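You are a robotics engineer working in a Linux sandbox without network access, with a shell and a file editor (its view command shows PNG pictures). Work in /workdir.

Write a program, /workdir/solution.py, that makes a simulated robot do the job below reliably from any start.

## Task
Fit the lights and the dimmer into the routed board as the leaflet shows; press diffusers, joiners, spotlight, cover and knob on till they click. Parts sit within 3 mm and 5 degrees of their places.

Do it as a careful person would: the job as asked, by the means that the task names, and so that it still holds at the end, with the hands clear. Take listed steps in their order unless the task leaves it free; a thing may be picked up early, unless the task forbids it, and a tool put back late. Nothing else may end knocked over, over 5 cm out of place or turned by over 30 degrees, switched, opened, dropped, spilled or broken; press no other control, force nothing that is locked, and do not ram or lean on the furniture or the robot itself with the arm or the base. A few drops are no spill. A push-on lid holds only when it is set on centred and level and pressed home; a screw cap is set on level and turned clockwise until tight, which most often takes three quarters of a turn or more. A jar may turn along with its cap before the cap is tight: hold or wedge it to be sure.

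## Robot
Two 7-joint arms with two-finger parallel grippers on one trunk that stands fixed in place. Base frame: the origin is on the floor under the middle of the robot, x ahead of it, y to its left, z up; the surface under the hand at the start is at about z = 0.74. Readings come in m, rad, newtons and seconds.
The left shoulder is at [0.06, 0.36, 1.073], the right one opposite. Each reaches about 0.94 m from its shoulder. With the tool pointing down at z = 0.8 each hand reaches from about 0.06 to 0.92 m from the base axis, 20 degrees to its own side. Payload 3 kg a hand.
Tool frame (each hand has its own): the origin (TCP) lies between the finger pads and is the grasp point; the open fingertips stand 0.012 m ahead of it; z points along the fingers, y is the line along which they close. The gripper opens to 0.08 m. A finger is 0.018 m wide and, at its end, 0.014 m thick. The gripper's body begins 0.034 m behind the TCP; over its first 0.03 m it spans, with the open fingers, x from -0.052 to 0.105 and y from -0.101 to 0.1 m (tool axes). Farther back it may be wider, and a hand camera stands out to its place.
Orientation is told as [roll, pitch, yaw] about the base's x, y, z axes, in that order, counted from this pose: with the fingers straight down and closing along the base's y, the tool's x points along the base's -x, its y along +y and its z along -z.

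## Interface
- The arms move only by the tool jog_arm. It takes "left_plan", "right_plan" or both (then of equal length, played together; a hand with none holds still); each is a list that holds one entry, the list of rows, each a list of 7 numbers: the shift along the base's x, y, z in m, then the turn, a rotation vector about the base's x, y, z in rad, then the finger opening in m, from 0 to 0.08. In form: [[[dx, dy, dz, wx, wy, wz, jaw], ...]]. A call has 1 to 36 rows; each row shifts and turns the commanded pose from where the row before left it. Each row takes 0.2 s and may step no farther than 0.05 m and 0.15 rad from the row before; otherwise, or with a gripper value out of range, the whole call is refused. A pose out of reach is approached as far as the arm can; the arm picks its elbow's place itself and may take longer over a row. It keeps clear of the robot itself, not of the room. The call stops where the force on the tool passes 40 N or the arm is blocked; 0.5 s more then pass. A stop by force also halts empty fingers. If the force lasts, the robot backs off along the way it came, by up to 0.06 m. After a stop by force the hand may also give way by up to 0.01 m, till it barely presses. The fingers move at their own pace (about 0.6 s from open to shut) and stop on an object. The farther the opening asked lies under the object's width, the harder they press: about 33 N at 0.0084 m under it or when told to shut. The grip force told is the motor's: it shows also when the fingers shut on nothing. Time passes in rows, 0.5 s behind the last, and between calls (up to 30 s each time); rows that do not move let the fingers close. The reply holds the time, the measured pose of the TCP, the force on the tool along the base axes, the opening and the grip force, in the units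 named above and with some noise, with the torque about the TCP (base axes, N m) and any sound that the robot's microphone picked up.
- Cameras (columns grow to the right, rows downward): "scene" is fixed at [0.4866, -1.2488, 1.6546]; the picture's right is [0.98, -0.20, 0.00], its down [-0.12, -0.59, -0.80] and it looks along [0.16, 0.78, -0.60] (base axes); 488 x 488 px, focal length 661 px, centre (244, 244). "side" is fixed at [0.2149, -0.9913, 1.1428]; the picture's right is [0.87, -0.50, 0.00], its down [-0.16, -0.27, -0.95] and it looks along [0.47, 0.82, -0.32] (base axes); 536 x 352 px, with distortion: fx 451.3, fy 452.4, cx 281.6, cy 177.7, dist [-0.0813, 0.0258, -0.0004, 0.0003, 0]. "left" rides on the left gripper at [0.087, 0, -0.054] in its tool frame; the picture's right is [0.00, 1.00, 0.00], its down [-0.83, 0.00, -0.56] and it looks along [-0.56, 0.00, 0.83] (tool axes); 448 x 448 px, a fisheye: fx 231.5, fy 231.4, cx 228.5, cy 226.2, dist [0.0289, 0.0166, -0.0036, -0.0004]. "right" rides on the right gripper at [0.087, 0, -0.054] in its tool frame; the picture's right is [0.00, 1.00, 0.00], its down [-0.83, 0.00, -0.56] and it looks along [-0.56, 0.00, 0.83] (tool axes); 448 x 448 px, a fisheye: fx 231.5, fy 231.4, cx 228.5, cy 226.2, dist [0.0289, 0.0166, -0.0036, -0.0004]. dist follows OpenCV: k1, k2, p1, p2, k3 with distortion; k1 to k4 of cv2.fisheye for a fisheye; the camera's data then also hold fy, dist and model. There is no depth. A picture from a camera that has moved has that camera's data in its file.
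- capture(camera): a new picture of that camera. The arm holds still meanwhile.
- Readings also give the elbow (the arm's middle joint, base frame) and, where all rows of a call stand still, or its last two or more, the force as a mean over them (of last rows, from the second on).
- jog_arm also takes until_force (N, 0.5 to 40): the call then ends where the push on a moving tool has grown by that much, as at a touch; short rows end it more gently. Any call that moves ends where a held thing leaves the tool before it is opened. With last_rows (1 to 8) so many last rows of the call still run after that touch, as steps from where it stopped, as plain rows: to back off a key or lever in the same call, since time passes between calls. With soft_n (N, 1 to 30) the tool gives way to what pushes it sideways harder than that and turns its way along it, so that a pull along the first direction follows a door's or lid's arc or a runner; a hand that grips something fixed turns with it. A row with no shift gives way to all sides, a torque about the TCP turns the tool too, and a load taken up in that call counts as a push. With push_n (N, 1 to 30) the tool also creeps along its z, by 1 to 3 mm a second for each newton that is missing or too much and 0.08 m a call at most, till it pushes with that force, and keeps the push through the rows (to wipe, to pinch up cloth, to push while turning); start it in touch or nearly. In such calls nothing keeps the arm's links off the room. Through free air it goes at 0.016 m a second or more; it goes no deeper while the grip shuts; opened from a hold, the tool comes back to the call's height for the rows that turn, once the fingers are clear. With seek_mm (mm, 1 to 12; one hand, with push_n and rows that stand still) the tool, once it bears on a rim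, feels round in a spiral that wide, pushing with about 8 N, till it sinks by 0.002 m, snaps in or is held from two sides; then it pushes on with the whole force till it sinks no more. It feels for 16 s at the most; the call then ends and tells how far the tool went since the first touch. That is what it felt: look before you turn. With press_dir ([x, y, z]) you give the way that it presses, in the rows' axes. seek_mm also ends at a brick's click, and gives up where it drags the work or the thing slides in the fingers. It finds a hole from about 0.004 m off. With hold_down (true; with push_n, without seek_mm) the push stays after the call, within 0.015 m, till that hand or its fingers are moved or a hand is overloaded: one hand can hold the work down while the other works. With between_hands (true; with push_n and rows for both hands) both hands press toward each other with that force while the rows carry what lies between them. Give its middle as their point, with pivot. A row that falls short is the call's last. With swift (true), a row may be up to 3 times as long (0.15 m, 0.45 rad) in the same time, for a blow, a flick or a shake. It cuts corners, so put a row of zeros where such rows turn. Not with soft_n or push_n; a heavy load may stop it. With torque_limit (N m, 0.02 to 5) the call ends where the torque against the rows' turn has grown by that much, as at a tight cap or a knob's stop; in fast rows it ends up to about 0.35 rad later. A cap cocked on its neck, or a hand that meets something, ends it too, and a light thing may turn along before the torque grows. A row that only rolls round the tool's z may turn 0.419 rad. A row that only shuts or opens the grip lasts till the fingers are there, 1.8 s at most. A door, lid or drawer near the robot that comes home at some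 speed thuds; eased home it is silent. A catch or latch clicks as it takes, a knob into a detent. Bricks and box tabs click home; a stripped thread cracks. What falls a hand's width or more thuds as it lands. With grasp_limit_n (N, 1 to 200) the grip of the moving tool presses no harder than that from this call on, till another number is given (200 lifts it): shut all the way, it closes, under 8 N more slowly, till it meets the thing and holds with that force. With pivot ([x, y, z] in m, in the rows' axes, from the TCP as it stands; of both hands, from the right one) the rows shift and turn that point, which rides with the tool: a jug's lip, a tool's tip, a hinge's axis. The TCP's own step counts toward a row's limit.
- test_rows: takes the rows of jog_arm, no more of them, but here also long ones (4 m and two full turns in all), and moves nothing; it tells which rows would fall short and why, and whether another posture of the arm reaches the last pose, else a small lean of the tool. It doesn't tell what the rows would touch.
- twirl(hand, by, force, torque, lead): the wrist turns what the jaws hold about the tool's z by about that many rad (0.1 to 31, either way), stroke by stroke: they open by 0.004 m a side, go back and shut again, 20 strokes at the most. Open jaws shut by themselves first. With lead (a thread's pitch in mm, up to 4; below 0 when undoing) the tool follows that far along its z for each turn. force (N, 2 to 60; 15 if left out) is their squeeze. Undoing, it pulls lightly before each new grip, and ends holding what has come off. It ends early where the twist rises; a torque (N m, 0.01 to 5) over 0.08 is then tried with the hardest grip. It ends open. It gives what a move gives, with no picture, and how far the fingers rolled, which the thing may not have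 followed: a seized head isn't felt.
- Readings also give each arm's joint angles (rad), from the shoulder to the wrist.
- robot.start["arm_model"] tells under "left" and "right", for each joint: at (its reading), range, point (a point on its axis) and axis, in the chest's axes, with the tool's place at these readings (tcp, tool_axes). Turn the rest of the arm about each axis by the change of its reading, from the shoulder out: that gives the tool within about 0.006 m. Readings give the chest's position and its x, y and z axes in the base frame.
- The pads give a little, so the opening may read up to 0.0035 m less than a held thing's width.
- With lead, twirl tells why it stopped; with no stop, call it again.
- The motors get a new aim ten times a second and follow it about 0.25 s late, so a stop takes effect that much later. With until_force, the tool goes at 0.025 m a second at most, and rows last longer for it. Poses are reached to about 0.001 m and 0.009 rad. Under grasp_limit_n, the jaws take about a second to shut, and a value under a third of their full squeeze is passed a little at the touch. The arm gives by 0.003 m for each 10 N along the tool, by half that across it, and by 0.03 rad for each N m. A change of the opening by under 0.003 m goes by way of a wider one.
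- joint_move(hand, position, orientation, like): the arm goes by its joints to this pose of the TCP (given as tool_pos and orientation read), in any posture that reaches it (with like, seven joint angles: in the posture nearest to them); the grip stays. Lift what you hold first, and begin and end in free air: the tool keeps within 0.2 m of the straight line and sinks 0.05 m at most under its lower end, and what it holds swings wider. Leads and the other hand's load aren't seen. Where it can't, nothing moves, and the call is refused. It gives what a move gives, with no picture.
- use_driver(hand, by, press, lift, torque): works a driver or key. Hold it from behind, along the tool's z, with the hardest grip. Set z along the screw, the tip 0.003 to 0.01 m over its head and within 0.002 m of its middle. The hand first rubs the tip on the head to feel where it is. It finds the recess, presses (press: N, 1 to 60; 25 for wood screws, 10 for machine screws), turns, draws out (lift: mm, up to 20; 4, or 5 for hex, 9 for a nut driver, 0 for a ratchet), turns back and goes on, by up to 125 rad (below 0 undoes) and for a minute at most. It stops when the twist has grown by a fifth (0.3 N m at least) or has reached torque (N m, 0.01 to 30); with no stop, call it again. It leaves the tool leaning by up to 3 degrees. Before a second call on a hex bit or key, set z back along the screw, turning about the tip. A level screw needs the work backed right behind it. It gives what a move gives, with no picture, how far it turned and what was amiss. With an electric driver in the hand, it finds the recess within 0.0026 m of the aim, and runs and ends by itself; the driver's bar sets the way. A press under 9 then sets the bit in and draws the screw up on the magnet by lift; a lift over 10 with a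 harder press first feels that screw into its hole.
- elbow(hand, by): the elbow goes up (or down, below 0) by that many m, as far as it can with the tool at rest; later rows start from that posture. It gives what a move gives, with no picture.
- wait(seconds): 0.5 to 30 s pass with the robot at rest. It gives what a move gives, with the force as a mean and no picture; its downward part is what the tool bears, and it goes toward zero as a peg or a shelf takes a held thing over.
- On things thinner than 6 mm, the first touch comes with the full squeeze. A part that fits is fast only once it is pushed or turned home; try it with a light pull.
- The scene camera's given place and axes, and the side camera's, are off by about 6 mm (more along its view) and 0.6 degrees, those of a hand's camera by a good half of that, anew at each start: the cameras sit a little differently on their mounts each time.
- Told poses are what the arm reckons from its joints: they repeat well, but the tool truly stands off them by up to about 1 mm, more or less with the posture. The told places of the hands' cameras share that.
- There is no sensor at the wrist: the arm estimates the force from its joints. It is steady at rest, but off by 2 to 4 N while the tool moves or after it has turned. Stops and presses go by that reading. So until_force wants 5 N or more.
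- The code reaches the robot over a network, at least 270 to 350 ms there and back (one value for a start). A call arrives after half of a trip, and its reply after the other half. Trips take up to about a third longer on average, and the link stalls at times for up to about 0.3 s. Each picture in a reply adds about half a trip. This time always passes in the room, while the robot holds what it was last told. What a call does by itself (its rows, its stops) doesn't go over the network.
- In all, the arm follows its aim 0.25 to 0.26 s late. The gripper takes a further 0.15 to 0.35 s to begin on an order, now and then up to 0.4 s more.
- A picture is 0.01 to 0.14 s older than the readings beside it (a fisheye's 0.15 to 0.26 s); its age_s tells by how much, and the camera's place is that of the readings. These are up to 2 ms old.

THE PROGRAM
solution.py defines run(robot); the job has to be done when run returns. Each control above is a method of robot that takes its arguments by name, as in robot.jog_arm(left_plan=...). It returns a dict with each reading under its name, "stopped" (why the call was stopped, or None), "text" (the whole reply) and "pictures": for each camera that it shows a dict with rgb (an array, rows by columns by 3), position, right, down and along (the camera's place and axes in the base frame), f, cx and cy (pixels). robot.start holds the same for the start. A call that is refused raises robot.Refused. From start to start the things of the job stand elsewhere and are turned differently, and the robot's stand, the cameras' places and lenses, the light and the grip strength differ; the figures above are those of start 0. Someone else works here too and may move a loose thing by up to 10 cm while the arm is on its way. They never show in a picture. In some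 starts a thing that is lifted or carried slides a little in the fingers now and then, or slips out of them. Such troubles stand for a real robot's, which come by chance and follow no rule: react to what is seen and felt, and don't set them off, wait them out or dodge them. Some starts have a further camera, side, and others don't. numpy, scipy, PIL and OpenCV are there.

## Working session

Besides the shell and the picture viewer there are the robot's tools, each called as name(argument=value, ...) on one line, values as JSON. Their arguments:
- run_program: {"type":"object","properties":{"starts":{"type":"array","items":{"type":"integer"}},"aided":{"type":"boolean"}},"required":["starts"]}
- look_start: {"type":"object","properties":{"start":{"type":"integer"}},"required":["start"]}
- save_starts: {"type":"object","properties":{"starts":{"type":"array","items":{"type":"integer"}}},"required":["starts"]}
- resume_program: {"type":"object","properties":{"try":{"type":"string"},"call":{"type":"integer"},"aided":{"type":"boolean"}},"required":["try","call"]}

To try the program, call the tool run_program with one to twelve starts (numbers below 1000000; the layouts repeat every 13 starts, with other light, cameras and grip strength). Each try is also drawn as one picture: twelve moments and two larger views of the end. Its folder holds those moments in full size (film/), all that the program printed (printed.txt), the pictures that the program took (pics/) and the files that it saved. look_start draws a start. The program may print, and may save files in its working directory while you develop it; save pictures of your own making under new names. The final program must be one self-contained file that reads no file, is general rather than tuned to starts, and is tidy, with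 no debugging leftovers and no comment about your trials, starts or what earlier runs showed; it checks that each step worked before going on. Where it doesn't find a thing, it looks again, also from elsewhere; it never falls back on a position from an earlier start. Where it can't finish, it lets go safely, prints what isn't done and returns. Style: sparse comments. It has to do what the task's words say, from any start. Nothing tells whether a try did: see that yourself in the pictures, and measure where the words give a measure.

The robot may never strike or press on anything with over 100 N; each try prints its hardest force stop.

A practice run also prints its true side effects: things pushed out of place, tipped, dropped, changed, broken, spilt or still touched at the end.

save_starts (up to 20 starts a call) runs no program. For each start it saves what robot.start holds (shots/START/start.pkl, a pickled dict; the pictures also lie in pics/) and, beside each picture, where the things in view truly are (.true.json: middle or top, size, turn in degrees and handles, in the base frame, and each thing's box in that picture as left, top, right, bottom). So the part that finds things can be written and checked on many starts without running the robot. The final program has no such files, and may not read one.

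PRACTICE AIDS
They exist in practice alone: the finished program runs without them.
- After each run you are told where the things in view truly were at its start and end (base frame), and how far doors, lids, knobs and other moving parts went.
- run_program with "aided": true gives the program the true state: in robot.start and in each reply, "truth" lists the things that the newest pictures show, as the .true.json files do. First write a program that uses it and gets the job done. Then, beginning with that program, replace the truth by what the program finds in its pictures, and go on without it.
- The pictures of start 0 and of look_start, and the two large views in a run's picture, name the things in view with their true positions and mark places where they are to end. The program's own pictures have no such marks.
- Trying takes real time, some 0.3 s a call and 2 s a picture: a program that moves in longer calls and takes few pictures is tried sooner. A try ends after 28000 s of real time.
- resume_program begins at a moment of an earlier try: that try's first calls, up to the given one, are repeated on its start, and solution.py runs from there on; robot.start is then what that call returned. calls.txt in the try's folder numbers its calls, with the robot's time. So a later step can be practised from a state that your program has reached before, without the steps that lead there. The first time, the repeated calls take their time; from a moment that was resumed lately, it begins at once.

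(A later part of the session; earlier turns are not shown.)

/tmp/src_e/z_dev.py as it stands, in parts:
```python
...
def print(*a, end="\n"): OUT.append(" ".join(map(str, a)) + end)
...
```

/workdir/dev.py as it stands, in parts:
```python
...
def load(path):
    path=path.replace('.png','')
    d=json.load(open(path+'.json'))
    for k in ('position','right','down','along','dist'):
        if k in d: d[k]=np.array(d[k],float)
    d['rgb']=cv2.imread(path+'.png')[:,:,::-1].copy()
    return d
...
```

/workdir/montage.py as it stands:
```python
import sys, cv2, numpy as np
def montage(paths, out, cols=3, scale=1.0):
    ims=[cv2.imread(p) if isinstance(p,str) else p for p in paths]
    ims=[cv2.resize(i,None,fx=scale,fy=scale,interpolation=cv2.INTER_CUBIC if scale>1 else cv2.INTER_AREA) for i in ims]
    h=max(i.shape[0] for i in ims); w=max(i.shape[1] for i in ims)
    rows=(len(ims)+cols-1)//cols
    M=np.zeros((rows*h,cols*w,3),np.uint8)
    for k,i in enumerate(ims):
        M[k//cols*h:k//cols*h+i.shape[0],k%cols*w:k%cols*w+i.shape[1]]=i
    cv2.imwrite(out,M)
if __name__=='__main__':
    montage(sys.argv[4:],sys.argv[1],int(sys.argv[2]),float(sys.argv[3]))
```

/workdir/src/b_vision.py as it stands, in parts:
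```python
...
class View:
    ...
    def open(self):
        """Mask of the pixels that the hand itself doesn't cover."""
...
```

run_program(starts=[60,61,62,63])

```text
start 60: the program ran to its end; ended at 1310 s after 498 calls; force stops 1, the hardest at 40 N; side effects: none; picture: runs/023_start60/film.png
truly, at the start (base frame, m): routed board middle [0.756, -0.052, 0.752], turned 86.0 degrees; long light bar middle [0.788, 0.158, 0.748], turned 2.0 degrees; medium light bar middle [0.928, 0.304, 0.748], turned 93.0 degrees; short light bar middle [0.67, 0.402, 0.748], turned -166.0 degrees; dimmer module middle [0.765, -0.273, 0.759], turned 99.0 degrees; long diffuser middle [0.76, 0.217, 0.748], turned 6.0 degrees; medium diffuser middle [0.731, 0.337, 0.748], turned -175.0 degrees; short diffuser middle [0.63, 0.344, 0.748], turned 173.0 degrees; round joiner middle [0.67, -0.421, 0.751], turned -88.0 degrees; round joiner middle [0.912, -0.464, 0.751], turned 1.0 degrees; round joiner middle [0.738, -0.421, 0.751], turned 150.0 degrees; round spotlight middle [0.812, -0.344, 0.751], turned 3.0 degrees; dimmer cover middle [0.812, -0.422, 0.747], turned -91.0 degrees; dimmer knob middle [0.594, -0.3, 0.749], turned -129.0 degrees
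truly, at the end (base frame, m): routed board middle [0.752, -0.052, 0.752], turned 87.0 degrees; long light bar middle [0.683, -0.048, 0.762], turned 87.0 degrees; medium light bar middle [0.759, 0.073, 0.762], turned -3.0 degrees; short light bar middle [0.727, -0.176, 0.762], turned 176.0 degrees; dimmer module middle [0.801, -0.179, 0.773], turned 87.0 degrees; long diffuser middle [0.683, -0.048, 0.773], turned -93.0 degrees; medium diffuser middle [0.759, 0.073, 0.773], turned 176.0 degrees; short diffuser middle [0.727, -0.176, 0.773], turned 176.0 degrees; round joiner middle [0.675, -0.173, 0.765], turned -61.0 degrees; round joiner middle [0.829, 0.069, 0.765], turned 43.0 degrees; round joiner middle [0.69, 0.077, 0.765], turned -169.0 degrees; round spotlight middle [0.782, -0.054, 0.765], turned 24.0 degrees; dimmer cover middle [0.801, -0.179, 0.772], turned -93.0 degrees; dimmer knob middle [0.801, -0.179, 0.789], turned -117.0 degrees; black plug middle [0.658, -0.645, 0.747], turned 90.0 degrees; yellow plug middle [0.704, -0.655, 0.747], turned 90.0 degrees
  return _methods._mean(a, axis=axis, dtype=dtype,
  ret = um.true_divide(
all parts fitted

start 61: the program ran to its end; ended at 612 s after 284 calls; force stops 0; side effects: none; picture: runs/023_start61/film.png
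truly, at the start (base frame, m): routed board middle [0.775, 0.051, 0.752], turned -88.0 degrees; long light bar middle [0.777, 0.266, 0.748], turned 2.0 degrees; medium light bar middle [0.594, 0.391, 0.748], turned -77.0 degrees; short light bar middle [0.597, 0.246, 0.748], turned -103.0 degrees; dimmer module middle [0.612, -0.059, 0.759], turned 24.0 degrees; long diffuser middle [0.768, 0.319, 0.748], turned 6.0 degrees; medium diffuser middle [0.912, 0.391, 0.748], turned -154.0 degrees; short diffuser middle [0.785, 0.448, 0.748], turned -51.0 degrees; round joiner middle [0.595, 0.008, 0.751], turned -103.0 degrees; round joiner middle [0.8, -0.231, 0.751], turned -45.0 degrees; round joiner middle [0.703, -0.36, 0.751], turned -131.0 degrees; round spotlight middle [0.63, -0.251, 0.751], turned -46.0 degrees; dimmer cover middle [0.697, -0.454, 0.747], turned -1.0 degrees; dimmer knob middle [0.905, -0.313, 0.749], turned 118.0 degrees; black plug middle [0.658, -0.545, 0.747], turned 90.0 degrees
truly, at the end (base frame, m): routed board middle [0.771, 0.053, 0.752], turned -87.0 degrees; long light bar middle [0.841, 0.056, 0.762], turned 93.0 degrees; medium light bar middle [0.777, -0.072, 0.762], turned -177.0 degrees; short light bar middle [0.782, 0.178, 0.762], turned -177.0 degrees; dimmer module middle [0.708, 0.175, 0.773], turned 3.0 degrees; long diffuser middle [0.841, 0.056, 0.773], turned 93.0 degrees; medium diffuser middle [0.777, -0.072, 0.773], turned -177.0 degrees; short diffuser middle [0.782, 0.178, 0.773], turned 3.0 degrees; round joiner middle [0.834, 0.181, 0.765], turned -85.0 degrees; round joiner middle [0.707, -0.076, 0.765], turned -27.0 degrees; round joiner middle [0.847, -0.069, 0.765], turned -113.0 degrees; round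 spotlight middle [0.741, 0.051, 0.765], turned -30.0 degrees; dimmer cover middle [0.708, 0.175, 0.772], turned 93.0 degrees; dimmer knob middle [0.708, 0.175, 0.789], turned 147.0 degrees; black plug middle [0.658, -0.545, 0.747], turned 90.0 degrees; yellow plug middle [0.704, -0.555, 0.747], turned 90.0 degrees
all parts fitted

start 62: the program ran to its end; ended at 750 s after 314 calls; force stops 0; side effects: none; picture: runs/023_start62/film.png
truly, at the start (base frame, m): routed board middle [0.759, 0.063, 0.752], turned -89.0 degrees; long light bar middle [0.593, 0.211, 0.748], turned 76.0 degrees; medium light bar middle [0.877, 0.403, 0.748], turned -92.0 degrees; short light bar middle [0.778, 0.29, 0.748], turned -156.0 degrees; dimmer module middle [0.661, -0.193, 0.759], turned 75.0 degrees; long diffuser middle [0.689, 0.359, 0.748], turned -1.0 degrees; medium diffuser middle [0.628, 0.45, 0.748], turned 47.0 degrees; short diffuser middle [0.758, 0.421, 0.748], turned -103.0 degrees; round joiner middle [0.831, -0.195, 0.751], turned -131.0 degrees; round joiner middle [0.604, -0.018, 0.751], turned -170.0 degrees; round joiner middle [0.598, -0.28, 0.751], turned -26.0 degrees; round spotlight middle [0.929, -0.241, 0.751], turned 147.0 degrees; dimmer cover middle [0.602, -0.122, 0.747], turned 92.0 degrees; dimmer knob middle [0.715, -0.347, 0.749], turned 66.0 degrees
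truly, at the end (base frame, m): routed board middle [0.756, 0.065, 0.752], turned -89.0 degrees; long light bar middle [0.826, 0.066, 0.762], turned 92.0 degrees; medium light bar middle [0.758, -0.061, 0.762], turned -179.0 degrees; short light bar middle [0.77, 0.19, 0.762], turned -178.0 degrees; dimmer module middle [0.696, 0.188, 0.773], turned 91.0 degrees; long diffuser middle [0.826, 0.066, 0.773], turned 92.0 degrees; medium diffuser middle [0.758, -0.061, 0.773], turned 1.0 degrees; short diffuser middle [0.77, 0.19, 0.773], turned -178.0 degrees; round joiner middle [0.689, -0.062, 0.765], turned -115.0 degrees; round joiner middle [0.822, 0.191, 0.765], turned -123.0 degrees; round joiner middle [0.829, -0.059, 0.765], turned -9.0 degrees; round spotlight middle [0.725, 0.064, 0.765], turned 133.0 degrees; dimmer cover middle [0.696, 0.188, 0.772], turned 91.0 degrees; dimmer knob middle [0.696, 0.188, 0.789], turned 128.0 degrees; black plug middle [0.658, -0.545, 0.747], turned 90.0 degrees; yellow plug middle [0.704, -0.555, 0.747], turned 90.0 degrees
all parts fitted

start 63: the program ran to its end; ended at 750 s after 336 calls; force stops 0; side effects: none; picture: runs/023_start63/film.png
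truly, at the start (base frame, m): routed board middle [0.776, -0.033, 0.752], turned -91.0 degrees; long light bar middle [0.72, 0.182, 0.748], turned 8.0 degrees; medium light bar middle [0.907, 0.225, 0.748], turned 12.0 degrees; short light bar middle [0.921, 0.381, 0.748], turned 177.0 degrees; dimmer module middle [0.621, -0.109, 0.759], turned 92.0 degrees; long diffuser middle [0.808, 0.301, 0.748], turned -167.0 degrees; medium diffuser middle [0.678, 0.414, 0.748], turned -27.0 degrees; short diffuser middle [0.637, 0.271, 0.748], turned -29.0 degrees; round joiner middle [0.89, -0.34, 0.751], turned 102.0 degrees; round joiner middle [0.606, -0.436, 0.751], turned -51.0 degrees; round joiner middle [0.719, -0.266, 0.751], turned -95.0 degrees; round spotlight middle [0.806, -0.255, 0.751], turned -86.0 degrees; dimmer cover middle [0.808, -0.349, 0.747], turned 25.0 degrees; dimmer knob middle [0.655, -0.355, 0.749], turned 119.0 degrees; black plug middle [0.658, -0.595, 0.747], turned 90.0 degrees; red plug middle [0.75, -0.575, 0.747], turned 90.0 degrees
truly, at the end (base frame, m): routed board middle [0.772, -0.035, 0.752], turned -91.0 degrees; long light bar middle [0.842, -0.037, 0.762], turned -91.0 degrees; medium light bar middle [0.77, -0.161, 0.762], turned -1.0 degrees; short light bar middle [0.793, 0.089, 0.762], turned -1.0 degrees; dimmer module middle [0.719, 0.09, 0.773], turned 89.0 degrees; long diffuser middle [0.842, -0.037, 0.773], turned 89.0 degrees; medium diffuser middle [0.77, -0.161, 0.773], turned 178.0 degrees; short diffuser middle [0.793, 0.089, 0.773], turned -1.0 degrees; round joiner middle [0.7, -0.159, 0.765], turned 101.0 degrees; round joiner middle [0.84, -0.162, 0.765], turned -22.0 degrees; round joiner middle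 [0.845, 0.088, 0.765], turned -67.0 degrees; round spotlight middle [0.743, -0.035, 0.765], turned -58.0 degrees; dimmer cover middle [0.719, 0.09, 0.772], turned 88.0 degrees; dimmer knob middle [0.719, 0.09, 0.789], turned 163.0 degrees; black plug middle [0.658, -0.595, 0.747], turned 90.0 degrees; yellow plug middle [0.704, -0.605, 0.747], turned 90.0 degrees
all parts fitted
```

```bash
cd /workdir && ls runs/023_start60 runs/023_start60/film; ls runs/023_start60/pics | wc -l; head -5 runs/023_start60/calls.txt; grep -v "jog_arm$\|capture$" runs/023_start60/calls.txt | head -20; ls runs/023_start60/pics | head -4; cat runs/023_start60/pics/$(ls runs/023_start60/pics | grep json | sed -n 10p)
```

```text
runs/023_start60:
calls.txt
film
film.png
pics
printed.txt
solution.py

runs/023_start60/film:
00_0s.png
01_45s.png
02_100s.png
03_155s.png
04_228s.png
05_326s.png
06_405s.png
07_574s.png
08_796s.png
09_996s.png
10_1166s.png
11_1310s.png
342
1 3.8 s jog_arm
2 6.3 s jog_arm
3 6.6 s capture
4 11.2 s jog_arm
5 11.6 s capture
000_left.json
000_left.png
000_right.json
000_right.png
{"position": [0.8563, 0.2741, 1.007], "right": [0.0037, -1.0, 0.0002], "down": [-0.9866, -0.0036, 0.1631], "along": [-0.1631, -0.0007, -0.9866], "f": 231.5, "cx": 228.5, "cy": 226.2, "fy": 231.4, "dist": [0.0289, 0.0166, -0.0036, -0.0004], "model": "fisheye", "age_s": 0.239}
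```

View /workdir/runs/023_start60/film.png

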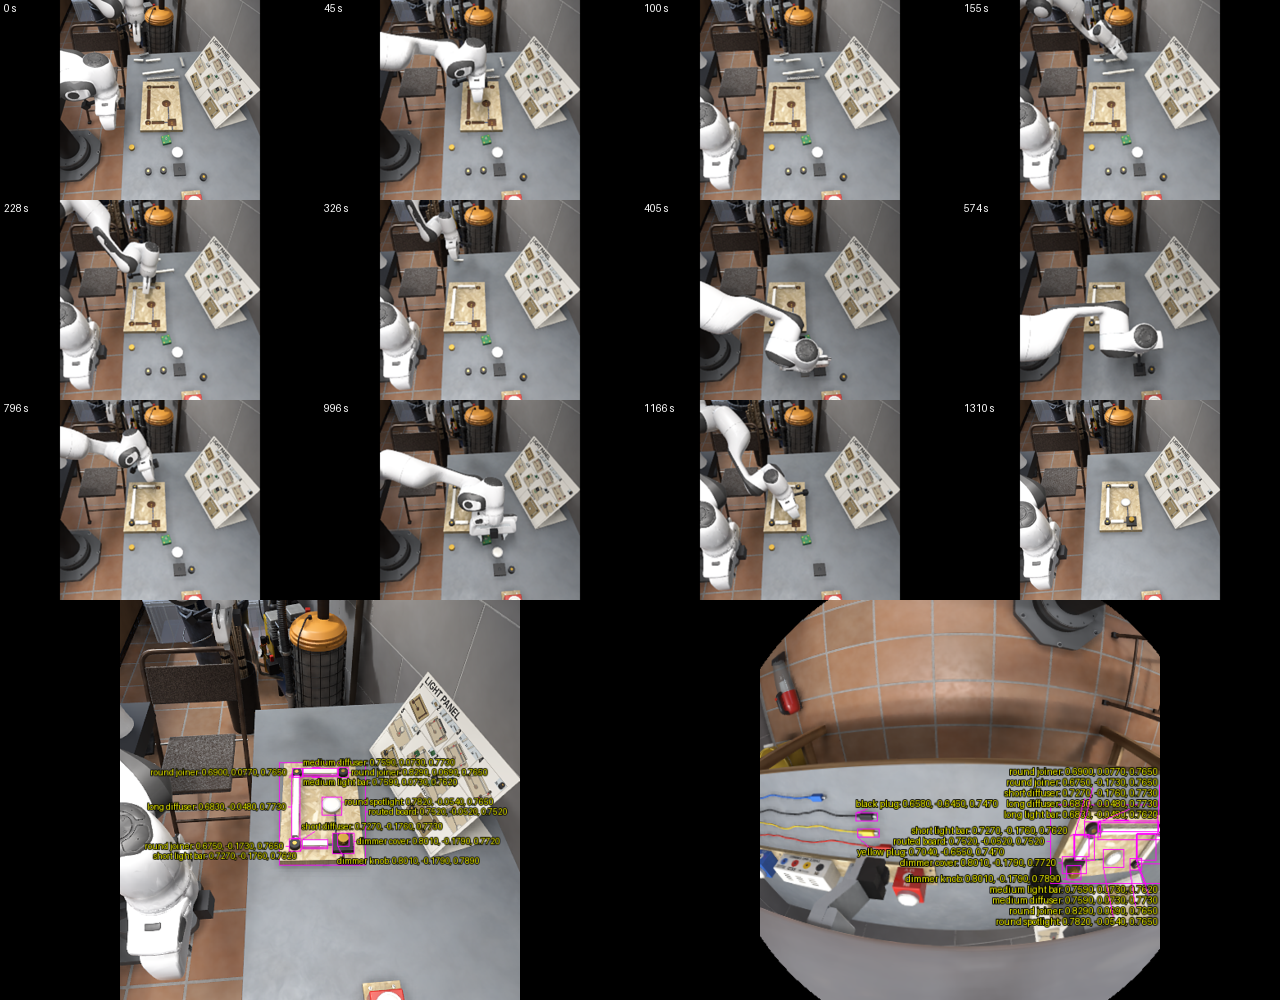

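```bash
cd /workdir && cat > sheet.py <<'E'
import sys,glob,json,cv2,re
from montage import montage
r,a,b=sys.argv[1],int(sys.argv[2]),int(sys.argv[3])
caps=[l.split() for l in open(f'runs/{r}/calls.txt') if 'capture' in l]
fs=[f for f in sorted(glob.glob(f'runs/{r}/pics/*.png')) if '/000_' not in f]
print(len(caps),len(fs),fs[:2]); ims=[]
for k in range(a,min(b,len(fs))):
    im=cv2.imread(fs[k])[:380]; j=json.load(open(fs[k][:-3]+'json'))
    cv2.putText(im,'%d c%s %ss %s'%(k,caps[k][0],caps[k][1],fs[k].split('_')[-1][0]),(5,372),0,.9,(0,255,255),2); ims.append(im)
montage(ims,'v/a.png',6,.6)
E
grep capture runs/023_start60/calls.txt | awk '{printf "%d:%s ", NR-1, $2}'; python sheet.py 023_start60 44 80
```

```text
0:6.6 1:11.6 2:16.4 3:21.2 4:25.8 5:29.5 6:40.4 7:45.4 8:50.2 9:55.0 10:59.6 11:63.4 12:78.5 13:84.3 14:94.1 15:107.4 16:112.0 17:117.0 18:134.0 19:141.5 20:163.9 21:170.2 22:179.3 23:184.1 24:188.9 25:199.0 26:204.2 27:209.0 28:214.6 29:232.2 30:239.2 31:244.0 32:251.5 33:268.4 34:276.0 35:280.6 36:286.1 37:299.5 38:304.3 39:309.2 40:326.3 41:330.9 42:338.1 43:354.6 44:378.1 45:383.4 46:388.2 47:405.4 48:410.5 49:417.5 50:435.9 51:454.0 52:460.0 53:465.6 54:474.5 55:482.8 56:486.3 57:491.1 58:497.4 59:501.9 60:505.2 61:510.6 62:516.8 63:526.8 64:537.0 65:541.8 66:546.6 67:553.1 68:559.3 69:569.4 70:574.2 71:579.0 72:585.6 73:595.3 74:599.7 75:604.5 76:610.5 77:620.1 78:630.3 79:635.1 80:640.0 81:646.3 82:656.4 83:661.2 84:666.0 85:673.6 86:685.4 87:693.8 88:698.5 89:703.4 90:711.1 91:721.2 92:726.0 93:730.9 94:737.5 95:745.7 96:754.1 97:759.0 98:763.8 99:770.0 100:777.4 101:787.1 102:791.9 103:796.7 104:807.0 105:810.2 106:820.7 107:830.4 108:835.4 109:842.4 110:845.6 111:850.9 112:855.7 113:861.1 114:869.6 115:874.4 116:879.2 117:889.1 118:895.8 119:899.5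 120:904.2 121:909.0 122:914.5 123:922.9 124:927.7 125:932.5 126:947.3 127:958.6 128:970.5 129:980.6 130:985.4 131:990.2 132:996.6 133:1006.7 134:1011.5 135:1016.3 136:1025.1 137:1038.4 138:1046.7 139:1050.2 140:1055.0 141:1064.5 142:1069.6 143:1076.6 144:1093.7 145:1099.1 146:1109.7 147:1112.7 148:1124.2 149:1133.8 150:1138.7 151:1143.5 152:1160.5 153:1165.8 154:1168.8 155:1197.9 156:1202.8 157:1206.4 158:1223.7 159:1231.1 160:1236.4 161:1241.2 162:1260.3 163:1265.4 164:1269.6 165:1283.8 166:1301.7 167 167 ['runs/023_start60/pics/004_left.png', 'runs/023_start60/pics/006_left.png']
```

View /workdir/v/a.png

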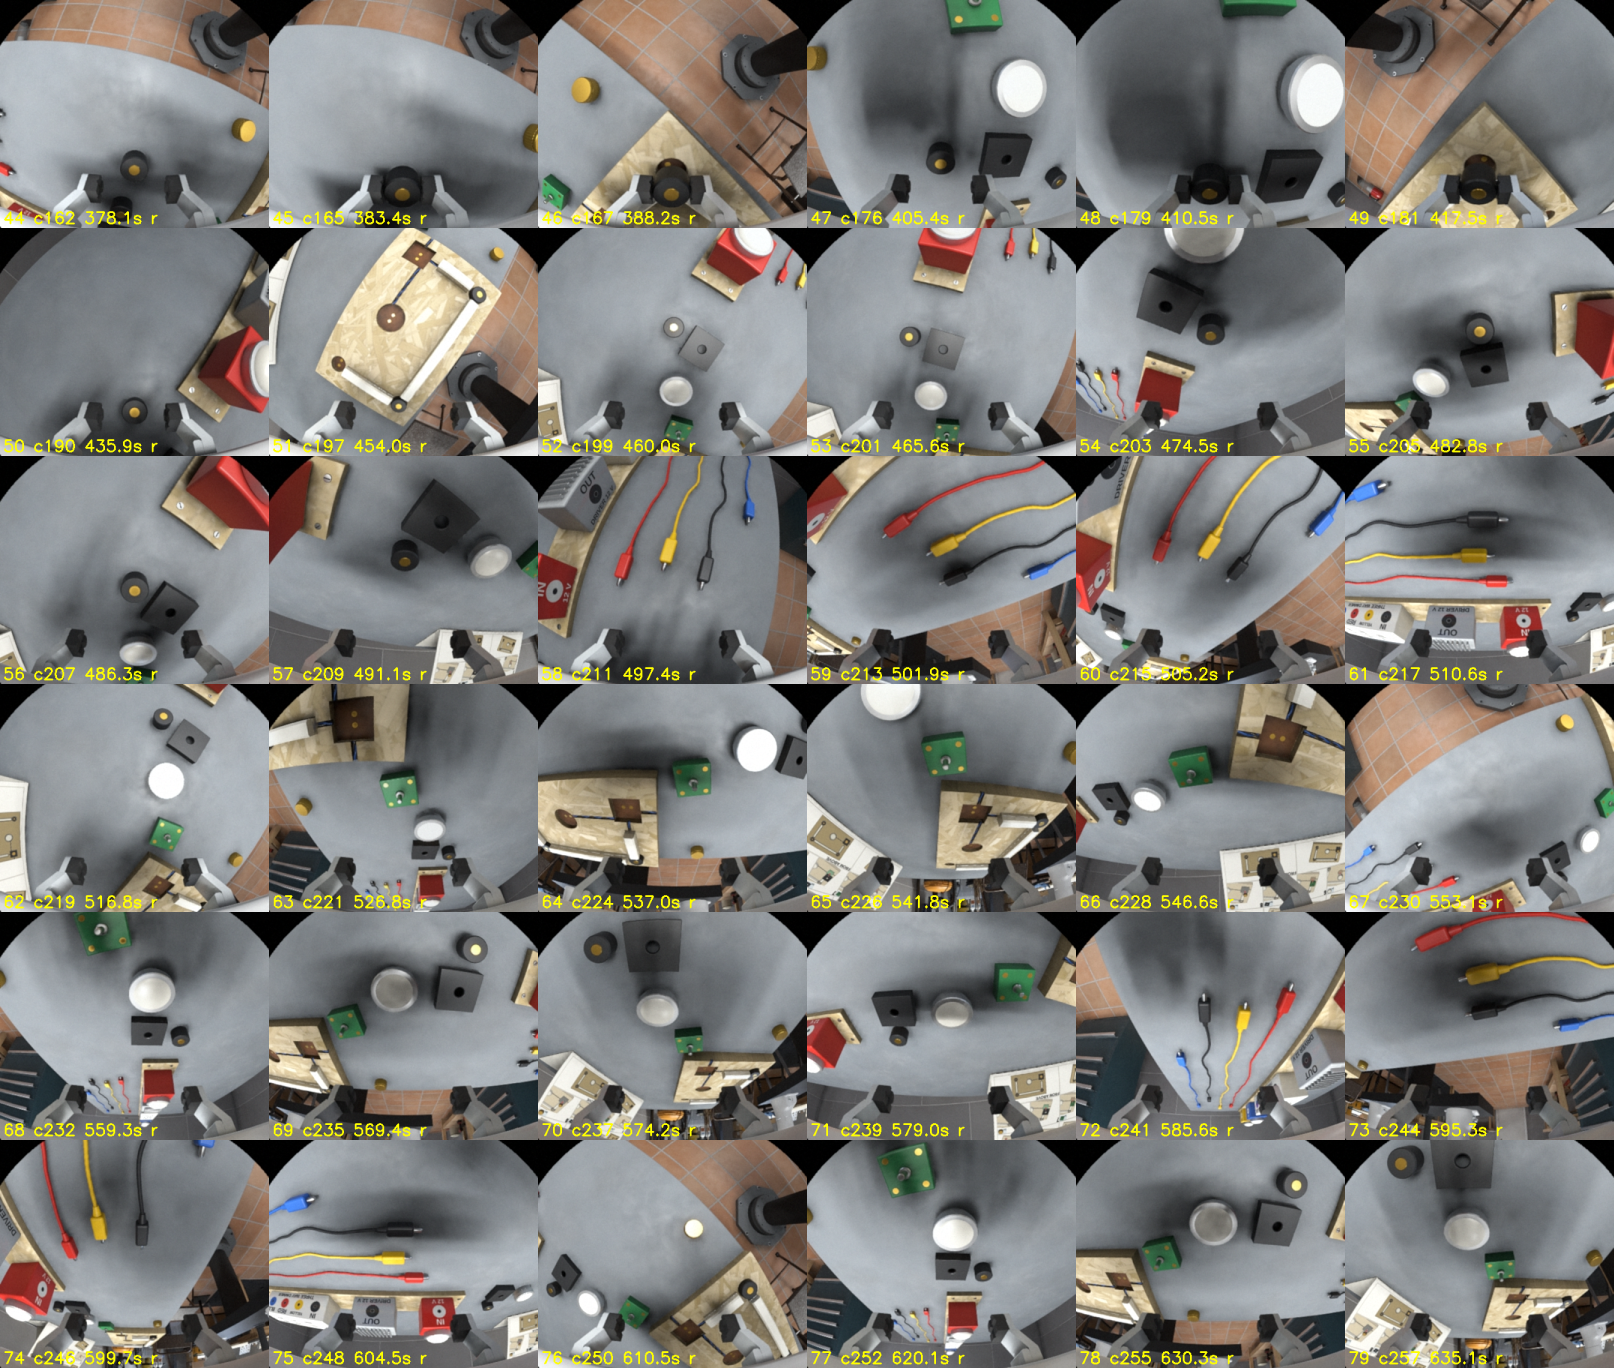

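```bash
cd /workdir && python sheet.py 023_start60 118 160
```

```text
167 167 ['runs/023_start60/pics/004_left.png', 'runs/023_start60/pics/006_left.png']
```

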